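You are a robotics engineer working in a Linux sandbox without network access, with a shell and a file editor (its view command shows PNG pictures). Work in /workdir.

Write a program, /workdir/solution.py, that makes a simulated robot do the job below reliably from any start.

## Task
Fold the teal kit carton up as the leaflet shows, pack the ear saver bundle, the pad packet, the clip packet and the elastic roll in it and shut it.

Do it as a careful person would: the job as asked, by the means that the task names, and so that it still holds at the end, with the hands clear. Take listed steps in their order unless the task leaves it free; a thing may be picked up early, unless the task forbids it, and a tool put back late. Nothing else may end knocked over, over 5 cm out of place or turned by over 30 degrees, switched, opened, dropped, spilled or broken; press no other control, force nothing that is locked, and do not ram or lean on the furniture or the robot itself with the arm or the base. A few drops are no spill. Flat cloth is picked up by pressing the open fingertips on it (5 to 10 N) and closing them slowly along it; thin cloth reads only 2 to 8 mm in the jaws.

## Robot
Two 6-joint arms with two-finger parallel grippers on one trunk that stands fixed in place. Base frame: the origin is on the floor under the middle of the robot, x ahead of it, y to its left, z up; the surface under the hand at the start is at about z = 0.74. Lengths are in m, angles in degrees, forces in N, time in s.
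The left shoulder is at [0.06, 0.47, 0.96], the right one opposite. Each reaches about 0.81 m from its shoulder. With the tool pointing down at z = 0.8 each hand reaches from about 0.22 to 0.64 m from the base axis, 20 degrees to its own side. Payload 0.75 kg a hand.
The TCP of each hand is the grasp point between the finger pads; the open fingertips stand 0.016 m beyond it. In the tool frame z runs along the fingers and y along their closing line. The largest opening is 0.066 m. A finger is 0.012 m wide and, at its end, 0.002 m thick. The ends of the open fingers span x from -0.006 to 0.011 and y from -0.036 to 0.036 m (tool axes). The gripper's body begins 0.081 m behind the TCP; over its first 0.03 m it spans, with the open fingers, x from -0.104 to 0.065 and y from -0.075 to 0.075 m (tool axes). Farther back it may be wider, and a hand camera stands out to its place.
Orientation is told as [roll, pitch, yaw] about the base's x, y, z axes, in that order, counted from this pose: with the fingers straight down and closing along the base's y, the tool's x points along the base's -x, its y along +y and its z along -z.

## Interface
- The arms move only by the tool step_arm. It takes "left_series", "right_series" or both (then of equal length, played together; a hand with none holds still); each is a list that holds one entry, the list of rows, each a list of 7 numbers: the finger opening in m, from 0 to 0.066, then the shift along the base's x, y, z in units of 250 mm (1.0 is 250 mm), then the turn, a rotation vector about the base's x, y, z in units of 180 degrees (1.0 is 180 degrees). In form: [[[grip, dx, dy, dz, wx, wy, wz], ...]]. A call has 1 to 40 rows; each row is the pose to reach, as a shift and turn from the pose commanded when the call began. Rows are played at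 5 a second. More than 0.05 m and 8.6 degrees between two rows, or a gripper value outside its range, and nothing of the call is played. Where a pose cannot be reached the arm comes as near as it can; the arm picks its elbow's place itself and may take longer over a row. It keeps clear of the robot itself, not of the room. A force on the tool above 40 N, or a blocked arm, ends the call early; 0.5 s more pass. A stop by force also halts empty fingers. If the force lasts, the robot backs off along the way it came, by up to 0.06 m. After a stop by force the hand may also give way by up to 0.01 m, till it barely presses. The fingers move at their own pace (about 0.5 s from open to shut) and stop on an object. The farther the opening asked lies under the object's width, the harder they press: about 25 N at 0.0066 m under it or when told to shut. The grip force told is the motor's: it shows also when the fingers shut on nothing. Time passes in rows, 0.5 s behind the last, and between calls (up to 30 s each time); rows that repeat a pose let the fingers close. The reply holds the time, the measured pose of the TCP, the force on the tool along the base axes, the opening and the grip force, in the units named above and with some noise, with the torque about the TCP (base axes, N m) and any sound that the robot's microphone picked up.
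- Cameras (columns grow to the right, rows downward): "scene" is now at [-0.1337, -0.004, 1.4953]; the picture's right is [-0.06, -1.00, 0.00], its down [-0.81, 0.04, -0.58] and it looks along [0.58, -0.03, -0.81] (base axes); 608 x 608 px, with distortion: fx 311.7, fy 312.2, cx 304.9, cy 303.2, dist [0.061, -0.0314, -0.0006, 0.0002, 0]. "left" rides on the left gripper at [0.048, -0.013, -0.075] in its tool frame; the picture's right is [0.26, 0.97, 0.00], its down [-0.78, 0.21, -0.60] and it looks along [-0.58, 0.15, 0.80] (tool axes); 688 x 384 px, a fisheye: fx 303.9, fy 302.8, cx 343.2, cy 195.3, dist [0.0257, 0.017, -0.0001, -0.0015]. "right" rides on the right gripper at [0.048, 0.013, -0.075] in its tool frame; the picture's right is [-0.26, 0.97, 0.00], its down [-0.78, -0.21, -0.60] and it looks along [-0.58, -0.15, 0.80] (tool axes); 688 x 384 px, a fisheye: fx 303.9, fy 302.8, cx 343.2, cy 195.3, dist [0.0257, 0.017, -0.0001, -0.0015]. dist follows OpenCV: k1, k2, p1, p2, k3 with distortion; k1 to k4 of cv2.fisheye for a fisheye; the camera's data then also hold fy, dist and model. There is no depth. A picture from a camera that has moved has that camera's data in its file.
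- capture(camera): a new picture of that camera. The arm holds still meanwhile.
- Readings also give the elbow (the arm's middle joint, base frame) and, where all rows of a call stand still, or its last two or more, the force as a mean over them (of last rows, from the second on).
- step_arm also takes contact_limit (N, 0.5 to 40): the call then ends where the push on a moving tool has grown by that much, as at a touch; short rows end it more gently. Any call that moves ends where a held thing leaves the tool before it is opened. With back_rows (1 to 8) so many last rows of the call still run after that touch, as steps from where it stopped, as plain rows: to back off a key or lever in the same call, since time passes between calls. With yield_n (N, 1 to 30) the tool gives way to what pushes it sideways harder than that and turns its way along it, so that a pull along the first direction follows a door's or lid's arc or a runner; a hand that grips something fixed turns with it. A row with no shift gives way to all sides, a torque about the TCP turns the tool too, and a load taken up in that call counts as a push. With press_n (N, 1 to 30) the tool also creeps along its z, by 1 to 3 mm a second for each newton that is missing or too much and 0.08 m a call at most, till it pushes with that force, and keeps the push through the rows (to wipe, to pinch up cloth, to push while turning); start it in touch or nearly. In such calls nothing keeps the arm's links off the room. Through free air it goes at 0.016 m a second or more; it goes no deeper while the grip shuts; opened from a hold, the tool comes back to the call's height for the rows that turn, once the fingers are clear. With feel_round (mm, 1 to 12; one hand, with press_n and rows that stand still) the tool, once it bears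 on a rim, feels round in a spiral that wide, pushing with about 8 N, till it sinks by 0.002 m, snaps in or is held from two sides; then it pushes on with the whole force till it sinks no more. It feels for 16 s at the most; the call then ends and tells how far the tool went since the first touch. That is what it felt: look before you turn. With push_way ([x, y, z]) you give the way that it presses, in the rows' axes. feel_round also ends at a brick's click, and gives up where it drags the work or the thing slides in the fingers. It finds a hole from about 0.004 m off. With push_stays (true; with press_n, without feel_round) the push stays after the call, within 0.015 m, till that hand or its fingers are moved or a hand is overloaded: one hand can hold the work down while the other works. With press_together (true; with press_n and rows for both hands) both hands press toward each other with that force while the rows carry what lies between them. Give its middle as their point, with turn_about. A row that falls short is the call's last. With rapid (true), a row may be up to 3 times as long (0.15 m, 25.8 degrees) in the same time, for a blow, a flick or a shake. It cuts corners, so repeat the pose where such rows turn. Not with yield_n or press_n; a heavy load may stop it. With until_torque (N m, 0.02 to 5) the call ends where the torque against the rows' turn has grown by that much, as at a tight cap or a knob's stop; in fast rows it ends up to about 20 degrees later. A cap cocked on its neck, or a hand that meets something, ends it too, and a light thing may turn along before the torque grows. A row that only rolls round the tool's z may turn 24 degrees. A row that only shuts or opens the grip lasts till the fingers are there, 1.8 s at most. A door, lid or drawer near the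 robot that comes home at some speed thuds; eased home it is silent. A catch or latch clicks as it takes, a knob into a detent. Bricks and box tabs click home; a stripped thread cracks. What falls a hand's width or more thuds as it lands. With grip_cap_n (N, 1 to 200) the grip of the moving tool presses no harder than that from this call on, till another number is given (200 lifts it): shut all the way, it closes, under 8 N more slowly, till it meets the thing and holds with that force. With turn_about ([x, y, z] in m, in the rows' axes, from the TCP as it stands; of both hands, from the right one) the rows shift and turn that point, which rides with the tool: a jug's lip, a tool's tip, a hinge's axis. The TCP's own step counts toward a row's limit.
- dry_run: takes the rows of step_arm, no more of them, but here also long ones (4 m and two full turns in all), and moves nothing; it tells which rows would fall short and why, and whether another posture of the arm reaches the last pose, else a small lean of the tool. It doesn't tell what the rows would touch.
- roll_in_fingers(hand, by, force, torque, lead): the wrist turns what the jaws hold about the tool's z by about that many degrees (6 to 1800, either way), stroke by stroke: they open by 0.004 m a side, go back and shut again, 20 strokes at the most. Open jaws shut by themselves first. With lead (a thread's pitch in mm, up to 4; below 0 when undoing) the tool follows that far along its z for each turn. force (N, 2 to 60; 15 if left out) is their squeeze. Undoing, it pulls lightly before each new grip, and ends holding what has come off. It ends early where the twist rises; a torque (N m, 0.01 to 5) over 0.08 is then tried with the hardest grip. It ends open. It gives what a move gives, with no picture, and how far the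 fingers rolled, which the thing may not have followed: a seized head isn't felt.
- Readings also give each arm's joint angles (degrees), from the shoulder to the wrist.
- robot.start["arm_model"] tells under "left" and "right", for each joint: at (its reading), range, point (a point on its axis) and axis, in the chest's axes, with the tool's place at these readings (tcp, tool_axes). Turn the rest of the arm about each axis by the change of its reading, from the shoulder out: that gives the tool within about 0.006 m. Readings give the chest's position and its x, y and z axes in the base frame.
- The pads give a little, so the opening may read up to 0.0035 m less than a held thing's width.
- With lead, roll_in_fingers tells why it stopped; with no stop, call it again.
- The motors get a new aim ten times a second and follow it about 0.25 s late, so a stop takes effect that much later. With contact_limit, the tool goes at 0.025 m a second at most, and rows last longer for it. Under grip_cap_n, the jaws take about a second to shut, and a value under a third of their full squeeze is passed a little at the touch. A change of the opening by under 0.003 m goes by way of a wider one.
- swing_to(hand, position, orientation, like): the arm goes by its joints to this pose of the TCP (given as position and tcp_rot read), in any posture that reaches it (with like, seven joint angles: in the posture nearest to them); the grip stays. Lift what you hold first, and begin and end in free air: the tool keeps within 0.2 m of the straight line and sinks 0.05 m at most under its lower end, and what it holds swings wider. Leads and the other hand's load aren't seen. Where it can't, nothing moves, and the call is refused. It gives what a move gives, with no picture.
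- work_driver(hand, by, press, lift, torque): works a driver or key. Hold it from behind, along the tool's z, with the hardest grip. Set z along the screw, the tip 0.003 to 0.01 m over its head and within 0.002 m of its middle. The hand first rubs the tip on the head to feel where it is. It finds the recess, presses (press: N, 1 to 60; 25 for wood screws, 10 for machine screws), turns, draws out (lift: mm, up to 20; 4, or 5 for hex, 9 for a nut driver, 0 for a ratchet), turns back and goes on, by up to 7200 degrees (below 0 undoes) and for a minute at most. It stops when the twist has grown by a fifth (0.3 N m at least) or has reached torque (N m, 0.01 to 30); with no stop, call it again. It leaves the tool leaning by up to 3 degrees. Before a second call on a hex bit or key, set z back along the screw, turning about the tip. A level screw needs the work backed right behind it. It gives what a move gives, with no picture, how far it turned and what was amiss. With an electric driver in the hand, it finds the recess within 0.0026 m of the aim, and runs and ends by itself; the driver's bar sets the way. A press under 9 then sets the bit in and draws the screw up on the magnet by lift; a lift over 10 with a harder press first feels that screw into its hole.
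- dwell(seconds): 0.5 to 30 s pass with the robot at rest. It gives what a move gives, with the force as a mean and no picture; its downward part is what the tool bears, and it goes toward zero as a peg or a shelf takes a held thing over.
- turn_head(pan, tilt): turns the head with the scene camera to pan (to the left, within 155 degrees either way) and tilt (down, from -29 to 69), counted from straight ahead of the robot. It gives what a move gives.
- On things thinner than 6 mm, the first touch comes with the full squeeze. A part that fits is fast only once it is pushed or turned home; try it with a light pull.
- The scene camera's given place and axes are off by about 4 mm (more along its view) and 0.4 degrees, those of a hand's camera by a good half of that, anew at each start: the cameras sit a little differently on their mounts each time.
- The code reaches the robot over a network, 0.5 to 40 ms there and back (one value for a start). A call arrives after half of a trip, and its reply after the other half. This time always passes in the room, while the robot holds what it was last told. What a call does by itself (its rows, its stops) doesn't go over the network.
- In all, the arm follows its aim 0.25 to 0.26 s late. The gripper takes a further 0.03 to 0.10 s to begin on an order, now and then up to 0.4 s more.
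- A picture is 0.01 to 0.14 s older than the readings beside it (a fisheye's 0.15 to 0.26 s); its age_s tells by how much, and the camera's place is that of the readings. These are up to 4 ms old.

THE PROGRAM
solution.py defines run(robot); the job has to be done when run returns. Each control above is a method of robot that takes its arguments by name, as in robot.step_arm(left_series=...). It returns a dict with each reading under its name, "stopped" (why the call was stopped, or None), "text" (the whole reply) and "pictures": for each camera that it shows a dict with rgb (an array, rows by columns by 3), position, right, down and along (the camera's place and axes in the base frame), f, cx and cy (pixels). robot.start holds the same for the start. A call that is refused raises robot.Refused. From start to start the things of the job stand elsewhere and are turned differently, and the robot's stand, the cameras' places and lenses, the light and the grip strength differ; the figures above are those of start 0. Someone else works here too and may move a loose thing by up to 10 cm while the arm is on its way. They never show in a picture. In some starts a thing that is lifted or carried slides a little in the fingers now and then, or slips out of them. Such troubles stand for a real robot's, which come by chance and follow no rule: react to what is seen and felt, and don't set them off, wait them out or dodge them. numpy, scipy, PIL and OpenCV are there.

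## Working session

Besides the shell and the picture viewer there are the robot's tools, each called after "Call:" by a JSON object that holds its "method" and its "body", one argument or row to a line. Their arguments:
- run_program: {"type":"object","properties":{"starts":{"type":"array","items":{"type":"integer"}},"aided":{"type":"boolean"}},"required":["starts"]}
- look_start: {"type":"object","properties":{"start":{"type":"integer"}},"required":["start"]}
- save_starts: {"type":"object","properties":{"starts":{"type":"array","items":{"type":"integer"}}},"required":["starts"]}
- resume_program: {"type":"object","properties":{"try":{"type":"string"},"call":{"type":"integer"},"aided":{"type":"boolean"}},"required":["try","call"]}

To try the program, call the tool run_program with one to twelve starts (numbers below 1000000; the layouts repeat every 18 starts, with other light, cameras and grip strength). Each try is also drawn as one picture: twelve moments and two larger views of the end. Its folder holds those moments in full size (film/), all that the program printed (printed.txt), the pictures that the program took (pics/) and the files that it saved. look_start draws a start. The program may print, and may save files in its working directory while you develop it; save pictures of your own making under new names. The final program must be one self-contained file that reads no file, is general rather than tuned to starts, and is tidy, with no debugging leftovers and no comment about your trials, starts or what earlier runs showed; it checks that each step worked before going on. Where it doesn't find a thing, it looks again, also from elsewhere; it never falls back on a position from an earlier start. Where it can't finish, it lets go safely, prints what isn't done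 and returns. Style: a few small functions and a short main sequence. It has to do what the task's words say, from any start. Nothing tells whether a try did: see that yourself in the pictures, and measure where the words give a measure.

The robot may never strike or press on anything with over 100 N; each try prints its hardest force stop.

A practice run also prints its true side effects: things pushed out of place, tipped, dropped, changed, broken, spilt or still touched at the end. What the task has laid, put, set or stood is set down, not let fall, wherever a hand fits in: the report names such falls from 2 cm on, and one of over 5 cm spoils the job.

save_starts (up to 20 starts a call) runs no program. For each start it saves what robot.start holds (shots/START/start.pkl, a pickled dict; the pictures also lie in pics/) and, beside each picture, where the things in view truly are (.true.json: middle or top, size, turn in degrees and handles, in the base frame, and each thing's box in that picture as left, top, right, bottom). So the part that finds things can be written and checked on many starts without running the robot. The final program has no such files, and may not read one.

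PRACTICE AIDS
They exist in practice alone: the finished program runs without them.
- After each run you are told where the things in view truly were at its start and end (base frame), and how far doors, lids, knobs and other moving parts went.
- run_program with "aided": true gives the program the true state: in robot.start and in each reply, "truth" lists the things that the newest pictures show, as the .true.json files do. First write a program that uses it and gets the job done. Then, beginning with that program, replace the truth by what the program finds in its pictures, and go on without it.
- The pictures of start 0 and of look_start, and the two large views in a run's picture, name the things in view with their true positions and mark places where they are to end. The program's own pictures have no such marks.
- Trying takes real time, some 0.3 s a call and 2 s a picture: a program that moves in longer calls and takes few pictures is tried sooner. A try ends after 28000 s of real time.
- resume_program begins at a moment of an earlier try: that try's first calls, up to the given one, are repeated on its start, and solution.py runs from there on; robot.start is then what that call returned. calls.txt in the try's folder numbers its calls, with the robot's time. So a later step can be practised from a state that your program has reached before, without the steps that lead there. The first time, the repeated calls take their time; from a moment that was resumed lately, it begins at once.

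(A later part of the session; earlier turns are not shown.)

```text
truly, at the start (base frame, m): teal kit carton middle [0.444, -0.228, 0.741], turned 170.0 degrees; ear saver bundle middle [0.297, 0.033, 0.75], turned 141.0 degrees; teal kit carton inside top [0.444, -0.23, 0.743], turned 170.0 degrees; pad packet middle [0.518, 0.07, 0.751], turned 31.0 degrees; clip packet middle [0.508, 0.167, 0.751], turned -26.0 degrees; elastic roll middle [0.254, 0.193, 0.75], turned -111.0 degrees; teal kit carton right side middle [0.323, -0.206, 0.741], turned to 0.0 degrees (shut 90.0, open 0.0); teal kit carton front wall middle [0.467, -0.102, 0.741], turned to -0.0 degrees (shut 90.0, open 0.0); teal kit carton back wall middle [0.421, -0.355, 0.741], turned to -0.0 degrees (shut 90.0, open 0.0); teal kit carton left side middle [0.565, -0.251, 0.741], turned to 0.0 degrees (shut 90.0, open 0.0); teal kit carton wall top middle [0.472, -0.073, 0.741], turned to -0.0 degrees (shut 90.0, open 0.0); teal kit carton right front ear middle [0.346, -0.081, 0.741], turned to -0.0 degrees (shut 90.0, open 0.0); teal kit carton right back ear middle [0.3, -0.332, 0.741], turned to 0.0 degrees (shut 90.0, open 0.0); teal kit carton inner wall middle [0.478, -0.044, 0.741], turned to 0.0 degrees (shut 90.0, open 0.0); teal kit carton left front ear middle [0.588, -0.125, 0.741], turned to -0.0 degrees (shut 90.0, open 0.0); teal kit carton left back ear middle [0.542, -0.376, 0.741], turned to 0.0 degrees (shut 90.0, open 0.0)
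truly, at the end (base frame, m): teal kit carton middle [0.38, -0.01, 0.741], turned 179.0 degrees; teal kit carton inside top [0.38, -0.011, 0.743], turned 179.0 degrees; temple pad middle [0.3, 0.415, 0.749], turned -86.0 degrees; wide pad middle [0.245, 0.42, 0.749], turned -94.0 degrees; wide pad middle [0.245, 0.35, 0.749], turned -88.0 degrees; temple pad middle [0.3, 0.48, 0.749], turned -93.0 degrees; chin guard middle [0.391, 0.39, 0.747], turned -88.0 degrees; wide pad middle [0.245, 0.49, 0.749], turned -87.0 degrees; wide pad middle [0.245, 0.28, 0.749], turned -85.0 degrees; shield visor middle [0.499, 0.39, 0.82], turned -93.0 degrees; teal kit carton back wall middle [0.378, -0.112, 0.768], turned to 87.8 degrees (shut 90.0, open 0.0); teal kit carton wall top middle [0.383, 0.089, 0.795], turned to 89.3 degrees (shut 90.0, open 0.0); teal kit carton front wall middle [0.383, 0.092, 0.768], turned to 89.5 degrees (shut 90.0, open 0.0); teal kit carton inner wall middle [0.382, 0.085, 0.769], turned to 89.9 degrees (shut 90.0, open 0.0); teal kit carton lid middle [0.38, -0.017, 0.793], turned to 93.2 degrees (shut 90.0, open 0.0); teal kit carton right lid wing middle [0.291, -0.011, 0.772], turned to 98.7 degrees (shut 90.0, open 0.0)
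truly, parts that move: teal kit carton right side turns from 90 (shut) to 0 (open) degrees: 0 at the start, -0.1 to 149.7 on the way, 90.4 at the end; teal kit carton front wall turns from 90 (shut) to 0 (open) degrees: -0 at the start, -0.1 to 90.5 on the way, 89.5 at the end; teal kit carton back wall turns from 90 (shut) to 0 (open) degrees: -0 at the start, -2.5 to 90.5 on the way, 87.8 at the end; teal kit carton left side turns from 90 (shut) to 0 (open) degrees: 0 at the start, -0.5 to 145.3 on the way, 90.1 at the end; teal kit carton wall top turns from 90 (shut) to 0 (open) degrees: -0 at the start, -0.1 to 96.4 on the way, 89.3 at the end; teal kit carton right front ear turns from 90 (shut) to 0 (open) degrees: -0 at the start, -33.9 to 153.1 on the way, 89.6 at the end; teal kit carton right back ear turns from 90 (shut) to 0 (open) degrees: 0 at the start, -34.4 to 172 on the way, 89.9 at the end; teal kit carton inner wall turns from 90 (shut) to 0 (open) degrees: 0 at the start, -0.1 to 110 on the way, 89.9 at the end

start 325: the program ran to its end; ended at 1064 s after 567 calls; force stops 2, the hardest at 40 N; side effects: none; picture: runs/112_start325/film.png
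truly, at the start (base frame, m): teal kit carton middle [0.325, -0.341, 0.741], turned 161.0 degrees; ear saver bundle middle [0.492, 0.068, 0.75], turned 19.0 degrees; teal kit carton inside top [0.324, -0.343, 0.743], turned 161.0 degrees; pad packet middle [0.462, -0.049, 0.751], turned 45.0 degrees; clip packet middle [0.293, 0.063, 0.751], turned -95.0 degrees; elastic roll middle [0.337, -0.065, 0.75], turned -125.0 degrees; teal kit carton left side middle [0.442, -0.38, 0.741], turned to 0.0 degrees (shut 90.0, open 0.0); teal kit carton left back ear middle [0.401, -0.501, 0.741], turned to 0.0 degrees (shut 90.0, open 0.0); teal kit carton left front ear middle [0.482, -0.26, 0.741], turned to -0.0 degrees (shut 90.0, open 0.0); leaflet middle [0.692, -0.392, 0.873], turned -82.0 degrees; teal kit carton back wall middle [0.284, -0.463, 0.741], turned to -0.0 degrees (shut 90.0, open 0.0); teal kit carton front wall middle [0.366, -0.22, 0.741], turned to -0.0 degrees (shut 90.0, open 0.0); teal kit carton wall top middle [0.375, -0.191, 0.741], turned to -0.0 degrees (shut 90.0, open 0.0); teal kit carton inner wall middle [0.385, -0.163, 0.741], turned to -0.0 degrees (shut 90.0, open 0.0); wide pad middle [0.245, 0.23, 0.749], turned -85.0 degrees; teal kit carton right side middle [0.208, -0.302, 0.741], turned to 0.0 degrees (shut 90.0, open 0.0)
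truly, at the end (base frame, m): teal kit carton middle [0.362, -0.01, 0.741], turned 178.0 degrees; teal kit carton inside top [0.362, -0.012, 0.743], turned 178.0 degrees; temple pad middle [0.3, 0.43, 0.749], turned -93.0 degrees; temple pad middle [0.3, 0.365, 0.749], turned -86.0 degrees; wide pad middle [0.245, 0.37, 0.749], turned -94.0 degrees; wide pad middle [0.245, 0.44, 0.749], turned -87.0 degrees; chin guard middle [0.391, 0.34, 0.747], turned -88.0 degrees; wide pad middle [0.245, 0.3, 0.749], turned -88.0 degrees; shield visor middle [0.499, 0.341, 0.82], turned -93.0 degrees; wide pad middle [0.245, 0.23, 0.749], turned -85.0 degrees; teal kit carton back wall middle [0.358, -0.113, 0.768], turned to 87.7 degrees (shut 90.0, open 0.0); teal kit carton wall top middle [0.365, 0.088, 0.794], turned to 92.1 degrees (shut 90.0, open 0.0); teal kit carton front wall middle [0.366, 0.092, 0.768], turned to 89.5 degrees (shut 90.0, open 0.0); teal kit carton inner wall middle [0.365, 0.085, 0.768], turned to 87.1 degrees (shut 90.0, open 0.0); teal kit carton lid flap middle [0.365, 0.08, 0.769], turned to 86.5 degrees (shut 90.0, open 0.0); leaflet middle [0.704, -0.392, 0.873], turned -84.0 degrees
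truly, parts that move: teal kit carton left side turns from 90 (shut) to 0 (open) degrees: 0 at the start, -0.1 to 143.8 on the way, 90.8 at the end; teal kit carton left back ear turns from 90 (shut) to 0 (open) degrees: 0 at the start, -17 to 172 on the way, 89.5 at the end; teal kit carton left front ear turns from 90 (shut) to 0 (open) degrees: -0 at the start, -16.7 to 150.5 on the way, 89.6 at the end; teal kit carton back wall turns from 90 (shut) to 0 (open) degrees: -0 at the start, -2.5 to 90.5 on the way, 87.7 at the end; teal kit carton front wall turns from 90 (shut) to 0 (open) degrees: -0 at the start, -0.1 to 90.5 on the way, 89.5 at the end; teal kit carton wall top turns from 90 (shut) to 0 (open) degrees: -0 at the start, -0.1 to 92.5 on the way, 92.1 at the end; teal kit carton inner wall turns from 90 (shut) to 0 (open) degrees: -0 at the start, -0.1 to 109.3 on the way, 87.1 at the end; teal kit carton right side turns from 90 (shut) to 0 (open) degrees: 0 at the start, 0 to 148.1 on the way, 90.6 at the end

start 326: the program ran to its end; ended at 927 s after 491 calls; force stops 2, the hardest at 40 N; side effects: none; picture: runs/112_start326/film.png
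truly, at the start (base frame, m): teal kit carton middle [0.467, -0.305, 0.741], turned 160.0 degrees; ear saver bundle middle [0.326, 0.008, 0.75], turned -115.0 degrees; teal kit carton inside top [0.466, -0.306, 0.743], turned 160.0 degrees; pad packet middle [0.608, 0.105, 0.751], turned -16.0 degrees; clip packet middle [0.49, 0.074, 0.751], turned 0.0 degrees; elastic roll middle [0.497, -0.011, 0.75], turned -36.0 degrees; teal kit carton right side middle [0.351, -0.262, 0.741], turned to 0.0 degrees (shut 90.0, open 0.0); teal kit carton right back ear middle [0.308, -0.382, 0.741], turned to 0.0 degrees (shut 90.0, open 0.0); temple pad middle [0.35, 0.43, 0.749], turned -93.0 degrees; teal kit carton back wall middle [0.423, -0.425, 0.741], turned to -0.0 degrees (shut 90.0, open 0.0); wide pad middle [0.295, 0.44, 0.749], turned -87.0 degrees; teal kit carton right front ear middle [0.396, -0.143, 0.741], turned to -0.0 degrees (shut 90.0, open 0.0); teal kit carton front wall middle [0.511, -0.184, 0.741], turned to -0.0 degrees (shut 90.0, open 0.0); shield frame middle [0.376, 0.92, 0.753], turned -87.0 degrees; teal kit carton right lid wing middle [0.273, -0.505, 0.741], turned to 0.0 degrees (shut 90.0, open 0.0); teal kit carton wall top middle [0.522, -0.156, 0.741], turned to -0.0 degrees (shut 90.0, open 0.0)
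truly, at the end (base frame, m): teal kit carton middle [0.366, -0.005, 0.741], turned 179.0 degrees; teal kit carton inside top [0.366, -0.007, 0.743], turned 179.0 degrees; wide pad middle [0.295, 0.37, 0.749], turned -94.0 degrees; wide pad middle [0.295, 0.44, 0.749], turned -87.0 degrees; temple pad middle [0.35, 0.43, 0.749], turned -93.0 degrees; temple pad middle [0.35, 0.365, 0.749], turned -86.0 degrees; wide pad middle [0.295, 0.3, 0.749], turned -88.0 degrees; chin guard middle [0.441, 0.34, 0.747], turned -88.0 degrees; wide pad middle [0.295, 0.23, 0.749], turned -85.0 degrees; shield visor middle [0.549, 0.34, 0.82], turned -93.0 degrees; teal kit carton back wall middle [0.365, -0.108, 0.768], turned to 87.7 degrees (shut 90.0, open 0.0); teal kit carton wall top middle [0.368, 0.093, 0.795], turned to 82.3 degrees (shut 90.0, open 0.0); teal kit carton front wall middle [0.368, 0.097, 0.768], turned to 89.5 degrees (shut 90.0, open 0.0); teal kit carton inner wall middle [0.368, 0.09, 0.769], turned to 96.8 degrees (shut 90.0, open 0.0); teal kit carton lid middle [0.366, -0.012, 0.792], turned to 93.4 degrees (shut 90.0, open 0.0); teal kit carton right lid wing middle [0.278, -0.007, 0.772], turned to 99.0 degrees (shut 90.0, open 0.0)
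truly, parts that move: teal kit carton right side turns from 90 (shut) to 0 (open) degrees: 0 at the start, -0.1 to 150 on the way, 91.1 at the end; teal kit carton right back ear turns from 90 (shut) to 0 (open) degrees: 0 at the start, -36.1 to 172 on the way, 89.5 at the end; teal kit carton back wall turns from 90 (shut) to 0 (open) degrees: -0 at the start, -2.1 to 90.5 on the way, 87.7 at the end; teal kit carton right front ear turns from 90 (shut) to 0 (open) degrees: -0 at the start, -35.7 to 150.2 on the way, 89.6 at the end; teal kit carton front wall turns from 90 (shut) to 0 (open) degrees: -0 at the start, -0 to 90.5 on the way, 89.5 at the end; teal kit carton right lid wing turns from 90 (shut) to 0 (open) degrees: 0 at the start, 0 to 172 on the way, 99 at the end; teal kit carton wall top turns from 90 (shut) to 0 (open) degrees: -0 at the start, -0.1 to 90.8 on the way, 82.3 at the end; teal kit carton inner wall turns from 90 (shut) to 0 (open) degrees: 0 at the start, -0.1 to 108.5 on the way, 96.8 at the end

start 327: the program ran to its end; ended at 873 s after 448 calls; force stops 2, the hardest at 40 N; side effects: none; picture: runs/112_start327/film.png
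truly, at the start (base frame, m): teal kit carton middle [0.389, -0.296, 0.741], turned 169.0 degrees; ear saver bundle middle [0.234, 0.028, 0.75], turned -80.0 degrees; teal kit carton inside top [0.389, -0.298, 0.743], turned 169.0 degrees; pad packet middle [0.474, 0.028, 0.751], turned -176.0 degrees; clip packet middle [0.318, 0.253, 0.751], turned -86.0 degrees; elastic roll middle [0.369, 0.02, 0.75], turned 156.0 degrees; teal kit carton right side middle [0.269, -0.272, 0.741], turned to 0.0 degrees (shut 90.0, open 0.0); teal kit carton front wall middle [0.415, -0.17, 0.741], turned to -0.0 degrees (shut 90.0, open 0.0); teal kit carton right front ear middle [0.294, -0.147, 0.741], turned to -0.0 degrees (shut 90.0, open 0.0); teal kit carton wall top middle [0.421, -0.141, 0.741], turned to -0.0 degrees (shut 90.0, open 0.0); teal kit carton inner wall middle [0.426, -0.112, 0.741], turned to 0.0 degrees (shut 90.0, open 0.0); teal kit carton back wall middle [0.364, -0.422, 0.741], turned to -0.0 degrees (shut 90.0, open 0.0); teal kit carton left side middle [0.51, -0.32, 0.741], turned to 0.0 degrees (shut 90.0, open 0.0); teal kit carton right back ear middle [0.244, -0.397, 0.741], turned to 0.0 degrees (shut 90.0, open 0.0); teal kit carton left front ear middle [0.535, -0.195, 0.741], turned to -0.0 degrees (shut 90.0, open 0.0); wide pad middle [0.195, 0.28, 0.749], turned -85.0 degrees
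truly, at the end (base frame, m): teal kit carton middle [0.369, -0.024, 0.741], turned 178.0 degrees; teal kit carton inside top [0.369, -0.025, 0.743], turned 178.0 degrees; shield visor middle [0.449, 0.39, 0.82], turned -93.0 degrees; chin guard middle [0.341, 0.39, 0.747], turned -88.0 degrees; temple pad middle [0.25, 0.415, 0.749], turned -86.0 degrees; temple pad middle [0.25, 0.48, 0.749], turned -93.0 degrees; teal kit carton back wall middle [0.365, -0.126, 0.768], turned to 87.7 degrees (shut 90.0, open 0.0); teal kit carton wall top middle [0.373, 0.075, 0.794], turned to 92.3 degrees (shut 90.0, open 0.0); teal kit carton front wall middle [0.373, 0.078, 0.768], turned to 89.5 degrees (shut 90.0, open 0.0); teal kit carton inner wall middle [0.372, 0.071, 0.768], turned to 86.9 degrees (shut 90.0, open 0.0); teal kit carton lid flap middle [0.372, 0.067, 0.771], turned to 86.9 degrees (shut 90.0, open 0.0); teal kit carton lid middle [0.369, -0.031, 0.794], turned to 92.8 degrees (shut 90.0, open 0.0); leaflet middle [0.687, -0.304, 0.873], turned -102.0 degrees; teal kit carton right lid wing middle [0.279, -0.024, 0.773], turned to 97.0 degrees (shut 90.0, open 0.0); teal kit carton right side middle [0.273, -0.02, 0.768], turned to 90.6 degrees (shut 90.0, open 0.0)
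truly, parts that move: teal kit carton right side turns from 90 (shut) to 0 (open) degrees: 0 at the start, 0 to 150.3 on the way, 90.6 at the end; teal kit carton front wall turns from 90 (shut) to 0 (open) degrees: -0 at the start, -0 to 90.5 on the way, 89.5 at the end; teal kit carton right front ear turns from 90 (shut) to 0 (open) degrees: -0 at the start, -37.5 to 148.5 on the way, 89.6 at the end; teal kit carton wall top turns from 90 (shut) to 0 (open) degrees: -0 at the start, -0.1 to 93 on the way, 92.3 at the end; teal kit carton inner wall turns from 90 (shut) to 0 (open) degrees: 0 at the start, 0 to 109.2 on the way, 86.9 at the end; teal kit carton back wall turns from 90 (shut) to 0 (open) degrees: -0 at the start, -3.1 to 90.5 on the way, 87.7 at the end; teal kit carton left side turns from 90 (shut) to 0 (open) degrees: 0 at the start, -0.4 to 145.4 on the way, 90.9 at the end; teal kit carton right back ear turns from 90 (shut) to 0 (open) degrees: 0 at the start, -37.7 to 172 on the way, 89.6 at the end

start 328: the program ran to its end; ended at 877 s after 459 calls; force stops 0; side effects: none; picture: runs/112_start328/film.png
truly, at the start (base frame, m): teal kit carton middle [0.319, -0.191, 0.741], turned 176.0 degrees; ear saver bundle middle [0.409, 0.223, 0.75], turned -7.0 degrees; teal kit carton inside top [0.319, -0.193, 0.743], turned 176.0 degrees; pad packet middle [0.515, 0.031, 0.751], turned 90.0 degrees; clip packet middle [0.273, 0.116, 0.751], turned -52.0 degrees; elastic roll middle [0.437, 0.118, 0.75], turned 30.0 degrees; wide pad middle [0.245, 0.28, 0.749], turned -85.0 degrees; shield visor middle [0.499, 0.39, 0.82], turned -93.0 degrees; teal kit carton front wall middle [0.327, -0.063, 0.741],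 turned to -0.0 degrees (shut 90.0, open 0.0); teal kit carton wall top middle [0.329, -0.034, 0.741], turned to -0.0 degrees (shut 90.0, open 0.0); chin guard middle [0.391, 0.39, 0.747], turned -88.0 degrees; teal kit carton inner wall middle [0.331, -0.004, 0.741], turned to 0.0 degrees (shut 90.0, open 0.0); teal kit carton left front ear middle [0.45, -0.072, 0.741], turned to -0.0 degrees (shut 90.0, open 0.0); wide pad middle [0.245, 0.35, 0.749], turned -88.0 degrees; teal kit carton left side middle [0.442, -0.199, 0.741], turned to 0.0 degrees (shut 90.0, open 0.0); teal kit carton right front ear middle [0.205, -0.056, 0.741], turned to -0.0 degrees (shut 90.0, open 0.0)
truly, at the end (base frame, m): teal kit carton middle [0.38, -0.015, 0.741], turned 180.0 degrees; teal kit carton inside top [0.38, -0.016, 0.743], turned 180.0 degrees; temple pad middle [0.3, 0.415, 0.749], turned -86.0 degrees; wide pad middle [0.245, 0.42, 0.749], turned -94.0 degrees; temple pad middle [0.3, 0.48, 0.749], turned -93.0 degrees; wide pad middle [0.245, 0.35, 0.749], turned -88.0 degrees; chin guard middle [0.391, 0.39, 0.747], turned -88.0 degrees; wide pad middle [0.245, 0.49, 0.749], turned -87.0 degrees; shield visor middle [0.499, 0.39, 0.82], turned -93.0 degrees; wide pad middle [0.245, 0.28, 0.749], turned -85.0 degrees; teal kit carton right back ear middle [0.312, -0.111, 0.768], turned to 92.2 degrees (shut 90.0, open 0.0); teal kit carton back wall middle [0.379, -0.117, 0.768], turned to 88.0 degrees (shut 90.0, open 0.0); teal kit carton wall top middle [0.38, 0.084, 0.794], turned to 91.9 degrees (shut 90.0, open 0.0); teal kit carton front wall middle [0.38, 0.087, 0.768], turned to 89.5 degrees (shut 90.0, open 0.0); teal kit carton inner wall middle [0.38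, 0.08, 0.768], turned to 87.3 degrees (shut 90.0, open 0.0); teal kit carton lid middle [0.38, -0.021, 0.792], turned to 93.2 degrees (shut 90.0, open 0.0)
truly, parts that move: teal kit carton front wall turns from 90 (shut) to 0 (open) degrees: -0 at the start, -0 to 90.5 on the way, 89.5 at the end; teal kit carton wall top turns from 90 (shut) to 0 (open) degrees: -0 at the start, -0.1 to 97.1 on the way, 91.9 at the end; teal kit carton inner wall turns from 90 (shut) to 0 (open) degrees: 0 at the start, -0.1 to 110 on the way, 87.3 at the end; teal kit carton left front ear turns from 90 (shut) to 0 (open) degrees: -0 at the start, -13.5 to 151.6 on the way, 89.6 at the end; teal kit carton left side turns from 90 (shut) to 0 (open) degrees: 0 at the start, -0.2 to 142.5 on the way, 91.1 at the end; teal kit carton right front ear turns from 90 (shut) to 0 (open) degrees: -0 at the start, -34.2 to 154.8 on the way, 89.6 at the end; teal kit carton lid turns from 90 (shut) to 0 (open) degrees: 0 at the start, -1.6 to 93.2 on the way, 93.2 at the end; teal kit carton back wall turns from 90 (shut) to 0 (open) degrees: -0 at the start, -2.1 to 90.5 on the way, 88 at the end

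start 329: the program ran to its end; ended at 927 s after 485 calls; force stops 6, the hardest at 40 N; side effects: none; picture: runs/112_start329/film.png
truly, at the start (base frame, m): teal kit carton middle [0.374, -0.348, 0.741], turned 174.0 degrees; ear saver bundle middle [0.441, 0.112, 0.75], turned -64.0 degrees; teal kit carton inside top [0.374, -0.349, 0.743], turned 174.0 degrees; pad packet middle [0.442, -0.023, 0.751], turned -1.0 degrees; clip packet middle [0.54, -0.014, 0.751], turned -126.0 degrees; elastic roll middle [0.345, -0.071, 0.75], turned 86.0 degrees; teal kit carton front wall middle [0.388, -0.22, 0.741], turned to -0.0 degrees (shut 90.0, open 0.0); teal kit carton wall top middle [0.391, -0.19, 0.741], turned to -0.0 degrees (shut 90.0, open 0.0); teal kit carton left side middle [0.496, -0.361, 0.741], turned to 0.0 degrees (shut 90.0, open 0.0); teal kit carton inner wall middle [0.395, -0.161, 0.741], turned to -0.0 degrees (shut 90.0, open 0.0); teal kit carton left front ear middle [0.51, -0.234, 0.741], turned to -0.0 degrees (shut 90.0, open 0.0); teal kit carton right side middle [0.251, -0.334, 0.741], turned to 0.0 degrees (shut 90.0, open 0.0); teal kit carton right front ear middle [0.266, -0.207, 0.741], turned to -0.0 degrees (shut 90.0, open 0.0); teal kit carton back wall middle [0.36, -0.475, 0.741], turned to -0.0 degrees (shut 90.0, open 0.0); wide pad middle [0.295, 0.23, 0.749], turned -85.0 degrees; teal kit carton left back ear middle [0.482, -0.488, 0.741], turned to 0.0 degrees (shut 90.0, open 0.0)
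truly, at the end (base frame, m): teal kit carton middle [0.374, -0.024, 0.741], turned 177.0 degrees; teal kit carton inside top [0.374, -0.025, 0.743], turned 177.0 degrees; wide pad middle [0.295, 0.37, 0.749], turned -94.0 degrees; wide pad middle [0.295, 0.44, 0.749], turned -87.0 degrees; temple pad middle [0.35, 0.365, 0.749], turned -86.0 degrees; temple pad middle [0.35, 0.43, 0.749], turned -93.0 degrees; wide pad middle [0.295, 0.3, 0.749], turned -88.0 degrees; chin guard middle [0.441, 0.34, 0.747], turned -88.0 degrees; wide pad middle [0.295, 0.23, 0.749], turned -85.0 degrees; shield visor middle [0.549, 0.34, 0.82], turned -93.0 degrees; teal kit carton back wall middle [0.37, -0.126, 0.768], turned to 87.7 degrees (shut 90.0, open 0.0); teal kit carton wall top middle [0.379, 0.075, 0.794], turned to 92.7 degrees (shut 90.0, open 0.0); teal kit carton front wall middle [0.379, 0.078, 0.768], turned to 89.5 degrees (shut 90.0, open 0.0); teal kit carton inner wall middle [0.379, 0.071, 0.768], turned to 86.6 degrees (shut 90.0, open 0.0); teal kit carton lid flap middle [0.379, 0.067, 0.769], turned to 86.6 degrees (shut 90.0, open 0.0); teal kit carton lid middle [0.374, -0.031, 0.793], turned to 93.2 degrees (shut 90.0, open 0.0)
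truly, parts that move: teal kit carton front wall turns from 90 (shut) to 0 (open) degrees: -0 at the start, -0 to 90.5 on the way, 89.5 at the end; teal kit carton wall top turns from 90 (shut) to 0 (open) degrees: -0 at the start, -0 to 93.7 on the way, 92.7 at the end; teal kit carton left side turns from 90 (shut) to 0 (open) degrees: 0 at the start, -0.2 to 145 on the way, 91.2 at the end; teal kit carton inner wall turns from 90 (shut) to 0 (open) degrees: -0 at the start, -0 to 109.9 on the way, 86.6 at the end; teal kit carton left front ear turns from 90 (shut) to 0 (open) degrees: -0 at the start, -19.6 to 153.5 on the way, 89.6 at the end; teal kit carton right side turns from 90 (shut) to 0 (open) degrees: 0 at the start, -0.1 to 149.2 on the way, 91.2 at the end; teal kit carton right front ear turns from 90 (shut) to 0 (open) degrees: -0 at the start, -31.8 to 149.2 on the way, 89.6 at the end; teal kit carton back wall turns from 90 (shut) to 0 (open) degrees: -0 at the start, -3.4 to 90.5 on the way, 87.7 at the end
```

```bash
cd /workdir; for s in 318 319 320 321 322 323 324 325 326 327 328 329; do echo $s $(tail -1 runs/112_start$s/out.txt | cut -c1-100); done; head -90 runs/112_start318/out.txt | cut -c1-130
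```

```text
318 FAILED the parts could not be moved aside
319 == mark 11 call 483 t 943.6
320 == mark 11 call 474 t 915.9
321 == mark 11 call 478 t 903.9
322 FAILED a side wall would not stand
323 == mark 11 call 424 t 843.1
324 == mark 11 call 422 t 850.2
325 == mark 11 call 567 t 1063.8
326 == mark 11 call 491 t 926.9
327 == mark 11 call 448 t 873.0
328 == mark 11 call 459 t 877.4
329 == mark 11 call 485 t 927.3
cal [0.3 2.  1.9 1.4 1.1 1.5 1.4 4.3 3.3 3.4 2.1 2.7 0.9] [-1.  -0.  -0.1  1.6 -0.6 -1.6] [ 1.1  0.2 -0.2 -3.3  0.7  0.9]
== mark 1 call 33 t 50.6 C493,-318,741/175/0
   ear  325,75/36 s0.44 err 1,0/-2 z10
   pad  482,92/4 s0.45 err 1,-2/0 z11
   clip 575,-42/60 s0.44 err 1,-0/-4 z11
   elas 470,-50/0 s0.47 err -2,-3/0 z10
== mark 2 call 39 t 52.7 
move clip packet right yaw 330 roll -17 lean 40 to 0.305 0.125 90
   clip 575,-45/336 s0.59 err 1,-3/-88 z11
45 at part r e-1,1,2 F-2 g65.9/0 
47 carried r e2,0,2 F0 g60.1/15 
   clip 310,132/78 s0.62 err -2,5/89 z11
move elastic roll left yaw 300 roll -9 lean 20 to 0.430 0.165 -105
   elas 470,-50/300 s0.59 err -2,-3/0 z10
58 at part l e2,-2,8 F1 g65.9/0 
60 carried l e0,0,-3 F-3 g50.0/16 
   elas 430,167/-105 s0.65 err 0,-2/0 z10
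move pad packet left yaw 4 roll 0 lean 0 to 0.370 0.205 -90
   pad  480,95/0 s0.47 err -1,-2/-2 z11
70 at part l e-1,0,2 F0 g65.9/0 
72 carried l e-1,0,-4 F-5 g46.6/15 
   pad  370,205/-88 s0.45 err 1,-1/0 z11
move ear saver bundle right yaw 36 roll -19 lean 0 to 0.290 0.070 120
   ear  322,73/38 s0.46 err -2,-2/0 z10
97 at part r e-1,1,0 F-1 g43.7/0 
STOP 18 stopped in row 14 (right hand): the force on the tool passed its limit at 40 N (
102 carried r e-1,0,-2 F-3 g24.6/16 
   ear  282,72/126 s0.52 err -4,1/1 z12
move ear saver bundle right yaw 126 roll 0 lean 0 to 0.290 0.070 120
   ear  282,72/124 s0.52 err -4,1/-1 z12
127 at part r e1,-1,2 F0 g44.1/0 
129 carried r e-2,-2,-10 F-5 g20.2/14 
   ear  290,72/122 s0.51 err -3,1/0 z12
move ear saver bundle right yaw 122 roll 0 lean 0 to 0.290 0.070 120
   ear  290,72/122 s0.52 err -3,1/0 z12
154 at part r e0,-1,0 F-1 g43.7/0 
156 carried r e-2,-2,-2 F-3 g20.2/14 
   ear  290,70/120 s0.54 err -3,2/0 z12
move ear saver bundle right yaw 120 roll 0 lean 0 to 0.290 0.070 120
   ear  290,67/118 s0.53 err -3,-1/-2 z12
181 at part r e0,-1,2 F0 g44.1/0 
183 carried r e0,0,0 F-2 g20.4/15 
   ear  290,70/120 s0.51 err -2,-1/-2 z12
move ear saver bundle right yaw 120 roll 0 lean 0 to 0.290 0.070 120
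   ear  290,70/122 s0.52 err -2,-1/0 z12
208 at part r e0,-1,1 F0 g44.1/0 
210 carried r e-1,-2,-8 F-4 g20.2/14 
   ear  290,75/120 s0.53 err -4,1/-1 z12
move ear saver bundle right yaw 120 roll 0 lean 10 to 0.360 0.075 90
   ear  290,77/122 s0.52 err -4,3/1 z12
235 at part r e-1,0,3 F0 g43.7/0 
237 carried r e-1,1,8 F-1 g20.2/14 
   ear  360,75/90 s0.50 err -2,3/0 z12
move ear saver bundle right yaw 90 roll 29 lean 0 to 0.290 0.070 120
   ear  360,75/90 s0.30 err -2,3/0 z12
262 at part r e1,2,7 F0 g44.5/0 
263 carried r e0,4,11 F2 g0.0/3 
   ear  372,75/90 s0.41 err 1,1/0 z12
move ear saver bundle right yaw 90 roll 29 lean 0 to 0.290 0.070 120
   ear  370,75/90 s0.26 err -2,1/0 z12
287 at part r e-1,0,3 F0 g43.7/0 
289 carried r e-1,-1,4 F-3 g22.1/15 
   ear  288,70/120 s0.52 err -5,1/-1 z12
move ear saver bundle right yaw 120 roll 0 lean 0 to 0.290 0.070 120
   ear  288,70/120 s0.52 err -5,1/-1 z12
314 at part r e-1,-1,0 F-2 g43.9/0 
316 carried r e-1,-3,-7 F-3 g20.2/15 
   ear  290,67/118 s0.52 err -3,-1/-3 z12
move ear saver bundle right yaw 118 roll 0 lean 0 to 0.290 0.070 120
   ear  290,67/120 s0.52 err -3,-1/-1 z12
341 at part r e-1,-1,-3 F-2 g44.3/0 
343 carried r e-2,-1,-4 F-1 g20.2/15 
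   ear  290,70/120 s0.52 err -2,-1/-1 z12
move ear saver bundle right yaw 120 roll 0 lean 0 to 0.290 0.070 120
   ear  290,70/120 s0.52 err -2,-1/-1 z12
368 at part r e0,-1,1 F-1 g44.3/0 
370 carried r e-1,-2,-5 F-2 g20.2/14 
   ear  290,72/118 s0.53 err -3,-1/-2 z12
move ear saver bundle right yaw 118 roll 0 lean 0 to 0.290 0.070 120
   ear  290,72/120 s0.52 err -3,-1/0 z12
395 at part r e0,-1,1 F-1 g43.7/0 
397 carried r e-1,-2,-2 F-3 g20.2/15 
   ear  288,72/120 s0.52 err -4,1/0 z12
move ear saver bundle right yaw 120 roll 0 lean 0 to 0.290 0.070 120
   ear  288,72/120 s0.53 err -4,1/0 z12
422 at part r e0,-1,2 F-1 g43.5/0 
424 carried r e0,-2,-2 F-2 g20.2/15 
   ear  290,67/118 s0.53 err -3,0/-2 z12
FAILED the parts could not be moved aside
```

```bash
cd /workdir && sed -n '/== mark 3/,$p' runs/112_start322/out.txt | cut -c1-130; head -2 runs/112_start322/out.txt
```

```text
== mark 3 call 65 t 93.8 
68 see 325,-154/172.8 err 6,6/0.8
70 hold r e-2,-4,-5 F4 g0.0/22 
71 slid r e2,-6,-5 F3 g0.0/22 C396,-153,741/163/0
75 see 402,-146/164.5 err 7,7/1.5
78 see 402,-146/164.5 err 7,7/1.5
80 hold l e-1,1,-1 F5 g0.0/3 
83 see 402,-147/164.5 err 6,7/1.5
85 hold r e-3,-3,-2 F12 g0.0/22 
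86 slid r e-1,-1,-2 F12 g0.0/22 C422,-154,741/175/0
90 see 429,-147/176.0 err 7,7/1.0
93 see 428,-147/176.0 err 6,7/1.0
97 see 427,-148/176.1 err 6,6/1.1
100 edge -3.2 r e2,-1,1 F-3 g48.1/0 
102 grip r e-4,-2,-3 F3 g46.4/24 C419,-154,742/174/0
103 bent r e-2,1,-1 F-1 g46.4/24 ls=17 lbe=-2 
105 free r e0,0,0 F-1 g47.9/0 lbe=0 
108 see 427,-146/176.1 err 7,8/1.1
111 edge -1.9 r e-3,0,0 F0 g48.3/1 
113 grip r e-1,-1,-2 F0 g46.4/24 
114 bent r e-1,-1,-1 F-3 g46.4/24 rs=18 
116 free r e0,-1,0 F-1 g48.2/0 
121 see 427,-147/176.1 err 8,7/1.1 rs=18(18)
124 nip r e-1,-4,0 F15 g55.0/8 
125 top r e-1,-4,-2 F14 g46.5/12 rs=66 
127 nip r e2,-3,0 F10 g43.5/7 rs=31 C415,-153,741/175/0
128 top r e0,-4,0 F16 g40.3/13 rs=80 
130 nip r e3,-2,0 F10 g38.3/7 rs=40 C412,-152,741/175/0
131 top r e2,-3,-4 F10 g25.9/5 rs=103 C409,-151,741/175/0
STOP 12 stopped in row 5 (right hand): the held thing left the tool; the commanded pose 
136 nip r e3,-3,0 F8 g22.1/4 rs=62 C404,-152,741/175/0
137 face r e-2,-1,0 F10 g2.4/20 rs=130 C401,-148,741/176/0
139 carried r e2,1,2 F5 g2.1/19 rs=89 C374,-161,741/177/0
143 over r e-4,-1,2 F17 g20.6/8 rfe=-31 rs=149 rbe=-32 
145 rest r e0,1,-1 F-1 g59.6/0 rfe=-13 rs=86 rbe=-14 C377,-161,742/177/0
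148 see 384,-158/178.7 err 7,3/1.7 rs=86(86) rbe=2(-14)
151 see 383,-156/178.6 err 6,5/1.6 ls=16(17) rbe=2(-14)
154 nip r e-2,-2,0 F13 g59.4/8 
155 top r e-1,-3,-2 F12 g47.0/3 ls=65 C370,-163,741/177/0
158 rest r e-1,0,-1 F-2 g66.0/0 ls=32 C370,-161,742/177/0
161 see 375,-157/178.0 err 5,4/1.0 ls=30(32) rbe=2(-14)
164 nip r e-4,-2,0 F13 g53.5/8 C372,-161,741/177/0
165 top r e0,-2,-3 F10 g40.1/0 ls=83 C366,-162,741/177/0
168 rest r e-1,0,0 F-2 g66.0/0 ls=40 C364,-160,741/177/0
171 see 370,-156/177.8 err 6,4/0.8 ls=39(40) rbe=2(-13)
174 nip r e-5,-1,0 F17 g47.9/6 C368,-159,741/177/0
175 top r e-2,-1,-3 F8 g33.7/0 ls=98 
178 rest r e0,0,0 F0 g65.7/0 ls=49 C366,-159,741/177/0
181 see 372,-155/178.1 err 6,4/1.1 ls=48(49) rbe=2(-13)
184 nip r e-5,-1,0 F13 g44.0/2 C370,-158,741/177/0
185 top r e-2,0,-3 F10 g30.1/0 ls=104 C372,-158,741/177/0
188 rest r e-1,0,0 F-3 g65.8/0 ls=54 C370,-157,742/177/0
191 see 376,-155/178.5 err 6,2/1.5 ls=53(54) rbe=2(-13)
194 nip r e-6,-1,0 F14 g42.7/3 C375,-156,741/178/0
195 top r e-2,-1,-3 F7 g28.7/0 ls=107 C377,-157,741/177/0
198 rest r e0,0,0 F-1 g65.7/0 ls=57 
201 see 382,-153/178.7 err 6,3/0.7 ls=56(57) rbe=2(-13)
204 nip r e-5,-1,0 F14 g44.2/2 C381,-155,741/178/0
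205 top r e-2,0,-2 F8 g30.1/0 ls=105 C383,-156,741/177/0
208 rest r e0,1,0 F0 g66.0/0 ls=58 
211 see 389,-152/179.0 err 6,3/1.0 ls=58(58) rbe=2(-13)
214 nip r e-5,-1,0 F14 g45.1/2 C387,-153,741/178/0
215 top r e-2,0,-3 F8 g30.7/0 ls=104 C390,-154,741/178/0
218 rest r e0,0,1 F-3 g66.0/0 ls=59 C389,-152,741/178/0
221 see 395,-150/179.1 err 6,2/1.1 ls=58(59) rbe=2(-13)
224 nip r e-6,-1,0 F16 g43.5/3 C394,-151,741/178/0
225 top r e-2,-2,-2 F10 g29.3/0 ls=106 C396,-153,741/178/0
228 rest r e0,1,0 F0 g66.0/0 ls=59 C395,-151,742/178/0
FAILED a side wall would not stand
cal [ 0.6  3.9  2.2  3.5  2.6  3.7  2.1 88.3  2.1  2.6  4.7  6.1  4.8] [ 1.9 -0.5  0.9 -2.5  0.8 -4.5] [ 0.3  1.1 -1.5  2.  -1.3 -1.3]
== mark 1 call 33 t 50.0 C319,-160,741/172/0
```

```bash
cd /workdir && cat cl.py | head -60; echo ------; cat op.py; echo -----; cat rl.py; grep -h '^cal' runs/1{08,11,12}_*/out.txt | cut -c1-150
```

```text
"""cl.py run...: overview picture with clutter"""
import sys; A=sys.argv[1:]
exec(open('cv.py').read().split("if __name__")[0])
R=[]
for a in A:
    V=load(a); st=pickle.load(open(glob.glob('runs/'+a+'*')[0]+'/states.pkl','rb'))[2][1]; v=V[34]
    px=v.project(np.dstack([GRID,np.full(GRID.shape[:2],TABLE)])).astype(np.float32)
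    px=cv2.resize(px,None,fx=2,fy=2); im=cv2.remap(v.rgb,px,None,cv2.INTER_CUBIC).clip(0,255).astype('uint8')[:,:,::-1].copy()
    c=cv2.resize(st['clutter'].astype('uint8'),None,fx=2,fy=2,interpolation=0)
    cv2.drawContours(im,cv2.findContours(c,cv2.RETR_LIST,cv2.CHAIN_APPROX_NONE)[0],-1,(0,0,255),1)
    t=[t for i in V for n,t in V[i].T.items() if n=='shield visor'][0]; print(t)
    for p in rectangle(*t['size'][:2])@turn(UP,t['yaw']).T+t['centre']: cv2.circle(im,tuple(((p[:2]-GRID[0,0])/CELL*2).astype(int)[::-1].tolist()),3,(255,0,0),-1)
    R.append(im[140:,660:][::-1,::-1])
cv2.imwrite('pics/a.png',np.hstack(R))
------
"""offline planning on saved overviews"""
import sys,time; A=sys.argv[1:]
exec(open('cv.py').read().split("if __name__")[0].replace('a-c','a-f')); say=lambda *a:0
Hand.can_reach=lambda s,a:s.leeway(a)>=0
Bench.stand_by=lambda *a:0
Bench.locate=lambda *a:0
bring=lambda *a:0
def load(d):
    s,pic,st,P0,T=pickle.load(open(d,'rb'))
    b=Bench(type('R',(),{'start':s})); b.cameras[None].error=st['err'][0]; v=b.overview=View(b.cameras[None],pic)
    b.carton=Carton(*st['carton']); b.parts={p.name:find_part(p,v,0.3) or Part(*P0[p.name]) for p in KIT}
    b.clutter=Clutter(v,[b.carton,*b.parts.values()]); t=T['shield visor']; b.T=T
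    a=np.radians(np.linspace(-70,70,30)); b.arc=(np.c_[.097*np.sin(a),.097*np.cos(a)-.065,0*a]@turn(UP,t['yaw']).T+t['centre'])[:,:2]
    b.o=[]; b.drawn=[]
    return b
def move(b,h,part,roll,lean,placed,floor):
    high=UP*(0.068 if floor else 0.032); g=grip_on(part,lean,roll); o=''; P=[]
    for st,en in ((h.aim,g.moved(UP*.08)),(g.moved(high),grip_on(placed,lean).moved(high))):
        W=clear_way(b,h,st,en); k='' if len(W)==4 and W[1] is W[2] else '!' if len(W)==3 else 'e' if W[1].tip is W[2].tip else 's'
        o+='/'+k+('%d'%round((W[0].tip-st.tip)[2]*100)).strip('0'); W=[st,*W]
        P+=[g_.tip+corners(g_) for u,v in zip(W,W[1:]) for g_ in h.route(u,v,0.01,5)]
    P=np.vstack(P+[g_.tip+corners(g_) for g_ in (g,grip_on(placed,lean))]); P=P[P[:,2]<0.9]; h.aim=grip_on(placed,lean).moved(UP*.08)
    b.parts[part.name]=placed; b.o.append('%s%s%d:%d%s'%(part.name[:2],'RL'[h is b.left] if not floor else 'I',lean,min(99,cKDTree(b.arc).query(P[:,:2])[0].min()*1000),o.rstrip('/')))
    b.drawn.append(placed)
    if len(b.o)>14: raise Failed('LOOP')
def sb(b,*hs):
    for h in hs or b.hands: h.aim=Aim([0.3, 0.85 * SHOULDER[h.side][1], TABLE + 0.21], leaning(X, 0), 0.066)
Bench.stand_by=sb
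def one(d):
    b=load(d); t0=time.time(); sb(b); v=b.overview
    try: make_room(b); b.carton=PACKING_PLACE; pack(b)
    except Failed as e: b.o.append(str(e))
    print(d[3:6],d[-7:-4],*b.o,'%.0fs'%(time.time()-t0),flush=True)
    px=v.project(np.dstack([GRID,np.full(GRID.shape[:2],TABLE)])).astype(np.float32); im=cv2.remap(v.rgb,px,None,cv2.INTER_CUBIC).clip(0,255).astype('uint8')[:,:,::-1].copy()
    cv2.drawContours(im,cv2.findContours(b.clutter.wary.astype('uint8'),cv2.RETR_LIST,cv2.CHAIN_APPROX_NONE)[0],-1,(0,0,255),1)
    for p in b.drawn: cv2.drawContours(im,cv2.findContours(drawn(p.outlines()).astype('uint8'),cv2.RETR_LIST,cv2.CHAIN_APPROX_NONE)[0],-1,(255,255,255),1)
    for p in b.arc: im[tuple(((p-GRID[0,0])/CELL).round().astype(int).clip(0,(319,575)))]=255,0,0
    return im[70:,310:][::-1,::-1]
if __name__=='__main__':
    import multiprocessing as mp
    R=mp.Pool(4).map(one,sorted(sum((glob.glob('ov/'+a+'*') for a in A),[])),1)
    R+=[R[0]*0]*(-len(R)%6); cv2.imwrite('pics/a.png',np.vstack([np.hstack(R[i:i+6]) for i in range(0,len(R),6)]))
-----
"""rl.py run a b [base]: left fingertips (outside front crease, height) and true angles per call"""
import pickle,sys,glob
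src=''.join(open(f).read() for f in sorted(glob.glob('src/[a-b]_*.py'))); exec(''.join(l for l in src.splitlines(True) if '# DEBUG' not in l))
d=glob.glob('runs/'+sys.argv[1].replace('_','*')+'*')[0]
s,L=pickle.load(open(d+'/log.pkl','rb')); st=pickle.load(open(d+'/states.pkl','rb'))['end'][1]
h=Hand.__new__(Hand); h.side='left'; h.offsets=st['off'][0]; c=None; base=int(sys.argv[4]) if sys.argv[4:] else 0
for i,(n,k,r) in enumerate(L,1+base):
    if 'belief' in r: c=Carton(*r['belief'][0][1])
    if n=='step_arm' and int(sys.argv[2])<=i<=int(sys.argv[3]):
        h.reply=r; a=h.here(); T={''.join(w[0] for w in t['name'].split()[3:]):t for t in r.get('truth',[]) if t['name'].startswith('teal')}
        P=[((a.point(f,h.width)-c.origin)@c.axes*1000) for f in(-1,1)]
        print(i,*['(%.0f,%.0f)'%(-p[1]-END*1000,p[2]) for p in P],r['left_contact_force'],*['%s=%.0f'%(k,T[k]['now']) for k in('fw','wt','iw','lfe','rfe') if k in T],'dy%.0f z%.0f'%((T['']['centre'][1]-c.origin[1])*1000,T['']['centre'][2]*1000-741) if '' in T else '',(r['stopped'] or '')[:18],(r['stopped'] or '')[75:130])
cal [0.4 1.2 1.1 0.6 0.9 1.6 2.  2.  1.1 2.1 3.1 1.9 1.1] [-0.9 -0.2  0.1  0.7 -1.   1. ] [-1.4 -0.2  0.3  2.4  2.1 -3.2]
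cal [0.6 1.6 1.  1.6 2.  2.9 1.5 3.9 4.1 2.1 2.  2.4 4.3] [-0.3  0.2 -0.2 -0.8 -0.7 -1.1] [-1.2 -0.3  0.6  2.9  0.4  4.3]
cal [0.5 2.5 2.9 2.6 2.1 2.7 2.  2.2 2.5 0.8 2.1 2.  1.4] [ 1.4 -0.5  0.1 -4.7 -1.  -2.3] [ 0.  -0.4  0.7 -0.1 -2.3 -1.7]
cal [0.5 0.9 1.1 1.  1.8 2.  1.1 3.1 3.1 2.4 3.8 3.2 2.1] [ 0.8  0.   0.2 -1.1  1.   2.1] [ 0.9  0.3 -0.1 -1.1 -0.  -0.5]
cal [0.4 1.4 0.8 0.6 1.2 1.  1.8 0.6 0.8 1.7 1.3 0.9 1.5] [-0.4 -0.2  0.1  0.1  0.7 -0.1] [-0.7 -0.1  0.2  1.1  1.7  2.9]
cal [0.5 1.4 0.8 1.2 1.2 1.  1.  2.2 3.7 2.4 2.4 2.9 4.9] [1.2 0.1 0.4 0.3 1.6 4.2] [ 0.3  0.3 -0.2  1.9 -2.6 -1. ]
cal [0.6 2.7 0.7 2.  1.4 1.3 2.6 1.9 1.6 2.  1.9 2.4 1.5] [ 1.  -0.1  0.  -1.8  1.6  1.3] [ 1.3  0.3 -0.2 -2.6 -1.  -0.1]
cal [0.9 2.4 1.8 1.7 2.9 3.3 2.3 2.9 3.9 3.1 1.6 5.1 4.6] [ 2.  -0.4 -0.3 -6.6  1.5 -0. ] [ 1.5  0.2  0.1 -3.9 -1.   0.1]
cal [0.7 2.2 1.7 2.3 1.7 2.7 1.2 3.7 1.8 2.6 3.8 2.  2.1] [-0.8 -0.   0.1 -0.8 -2.4  0.7] [-1.   0.   0.5 -1.1  1.7  4.6]
cal [0.4 1.8 1.  1.6 1.4 0.7 1.3 4.3 2.3 2.6 3.9 2.9 1.6] [-1.1  0.3 -0.5  1.5 -0.4 -1.7] [ 1.   0.1  0.2 -3.3  0.6  0.9]
cal [0.3 1.8 2.3 1.3 2.2 1.8 1.9 1.5 2.  2.  1.7 2.  2.9] [-1.8 -0.   0.6  4.5 -2.  -0.5] [-0.6 -0.2  0.1  0.9  1.5  2.8]
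cal [0.3 1.1 1.8 1.  0.8 1.9 1.5 2.3 2.  2.7 3.2 3.  3. ] [ 0.4  0.1 -0.3 -1.8  0.8  1. ] [-0.7 -0.4  0.8  2.4 -0.5 -3.1]
cal [0.7 1.6 1.5 1.2 2.6 2.1 0.8 3.7 4.3 1.7 2.  2.  3.7] [-0.3  0.1 -0.2 -0.8 -0.6 -1. ] [-1.2 -0.4  0.7  2.9  0.3  4.3]
cal [0.5 1.4 1.1 0.6 1.6 1.5 2.  0.5 0.8 1.8 1.4 1.3 1.7] [-0.5 -0.2  0.   0.1  0.8 -0.1] [-0.7 -0.2  0.3  1.1  1.6  2.9]
cal [0.5 1.8 1.1 0.9 1.  1.2 0.9 2.7 3.6 2.  1.7 3.4 3.6] [1.2 0.2 0.3 0.2 1.6 4.3] [ 0.3  0.2 -0.   1.9 -2.7 -1. ]
cal [0.7 1.7 2.  1.2 1.5 1.9 1.4 3.4 2.7 2.1 3.1 2.  3.6] [-0.7 -0.   0.1 -0.9 -2.3  0.8] [-1.   0.   0.4 -1.1  1.7  4.6]
cal [0.5 1.8 0.9 2.4 1.5 1.3 1.5 4.8 3.  3.3 4.  2.9 1.8] [-1.1  0.2 -0.3  1.4 -0.4 -1.7] [ 1.1  0.   0.3 -3.2  0.6  0.9]
cal [0.3 1.1 1.6 1.4 0.8 2.1 1.1 2.3 2.7 4.2 3.5 2.8 3.6] [ 0.5  0.1 -0.4 -1.7  0.9  1. ] [-0.8 -0.3  0.8  2.3 -0.5 -3.2]
cal [0.3 2.  1.9 1.4 1.1 1.5 1.4 4.3 3.3 3.4 2.1 2.7 0.9] [-1.  -0.  -0.1  1.6 -0.6 -1.6] [ 1.1  0.2 -0.2 -3.3  0.7  0.9]
cal [0.2 1.4 1.  0.9 1.  2.7 2.  1.8 3.1 0.8 0.9 1.5 1.8] [-0.2 -0.2  0.1 -0.  -1.   3.4] [-0.1 -0.1  0.3 -0.7 -0.6  0.1]
cal [0.8 1.6 1.3 2.  1.3 0.8 1.3 2.8 3.1 3.9 3.2 3.4 3.2] [-1.8 -0.   0.9  4.2 -2.  -0.6] [-0.5 -0.1  0.2  1.1  1.5  2.7]
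cal [0.5 1.2 1.9 2.3 1.2 1.9 2.  2.  2.  0.9 2.7 1.5 3.1] [ 0.7 -0.2 -0.1 -1.6  0.6  1.3] [-1.  -0.6  0.9  2.2 -0.5 -3.2]
cal [ 0.6  3.9  2.2  3.5  2.6  3.7  2.1 88.3  2.1  2.6  4.7  6.1  4.8] [ 1.9 -0.5  0.9 -2.5  0.8 -4.5] [ 0.3  1.1 -1.5  2.  -1.3 -1.3]
cal [ 0.4  2.7  4.7  3.8  2.3  3.5  2.6 80.3  1.8  5.1  5.   6.2  2.8] [ 0.   0.3 -0.7 -1.3 -1.9 -0.1] [-0.4  0.6 -0.4 -1.4 -0.7 -0.5]
cal [0.3 1.6 2.7 1.2 2.9 2.1 2.3 1.4 1.5 1.8 2.4 1.9 1.8] [-1.  -0.1  0.   0.8 -0.9  1.1] [-1.4 -0.2  0.4  2.5  2.  -3.1]
cal [0.7 1.7 1.5 1.2 2.7 3.5 0.7 1.2 2.3 3.2 1.8 1.4 1.6] [-0.  -0.1  0.2 -0.6 -0.8 -0.9] [-1.5 -0.2  0.5  2.8  0.4  4.1]
cal [0.3 2.2 3.2 1.1 3.7 2.6 2.3 2.1 3.8 2.  1.4 2.6 3.3] [ 1.5 -0.4 -0.2 -4.5 -1.1 -2. ] [ 0.  -0.1  0.2 -0.1 -2.3 -1.4]
cal [0.5 2.9 1.2 2.5 1.3 2.1 1.4 2.6 2.1 2.3 3.3 2.3 2.5] [ 0.7  0.3 -0.2 -1.2  1.   1.8] [ 0.8  0.5 -0.3 -1.1  0.  -0.4]
cal [0.4 2.2 0.9 1.2 1.3 1.7 2.1 2.1 1.1 1.8 1.3 0.9 1.5] [-0.3 -0.2  0.2  0.1  0.7  0.1] [-0.5 -0.   0.3  1.1  1.6  2.8]
cal [0.3 0.6 1.  1.1 1.  1.6 1.1 1.4 2.5 0.7 0.9 1.7 2.2] [ 1.1 -0.   0.4  0.5  1.5  4.8] [ 0.1  0.2 -0.1  1.9 -2.6 -1. ]
```

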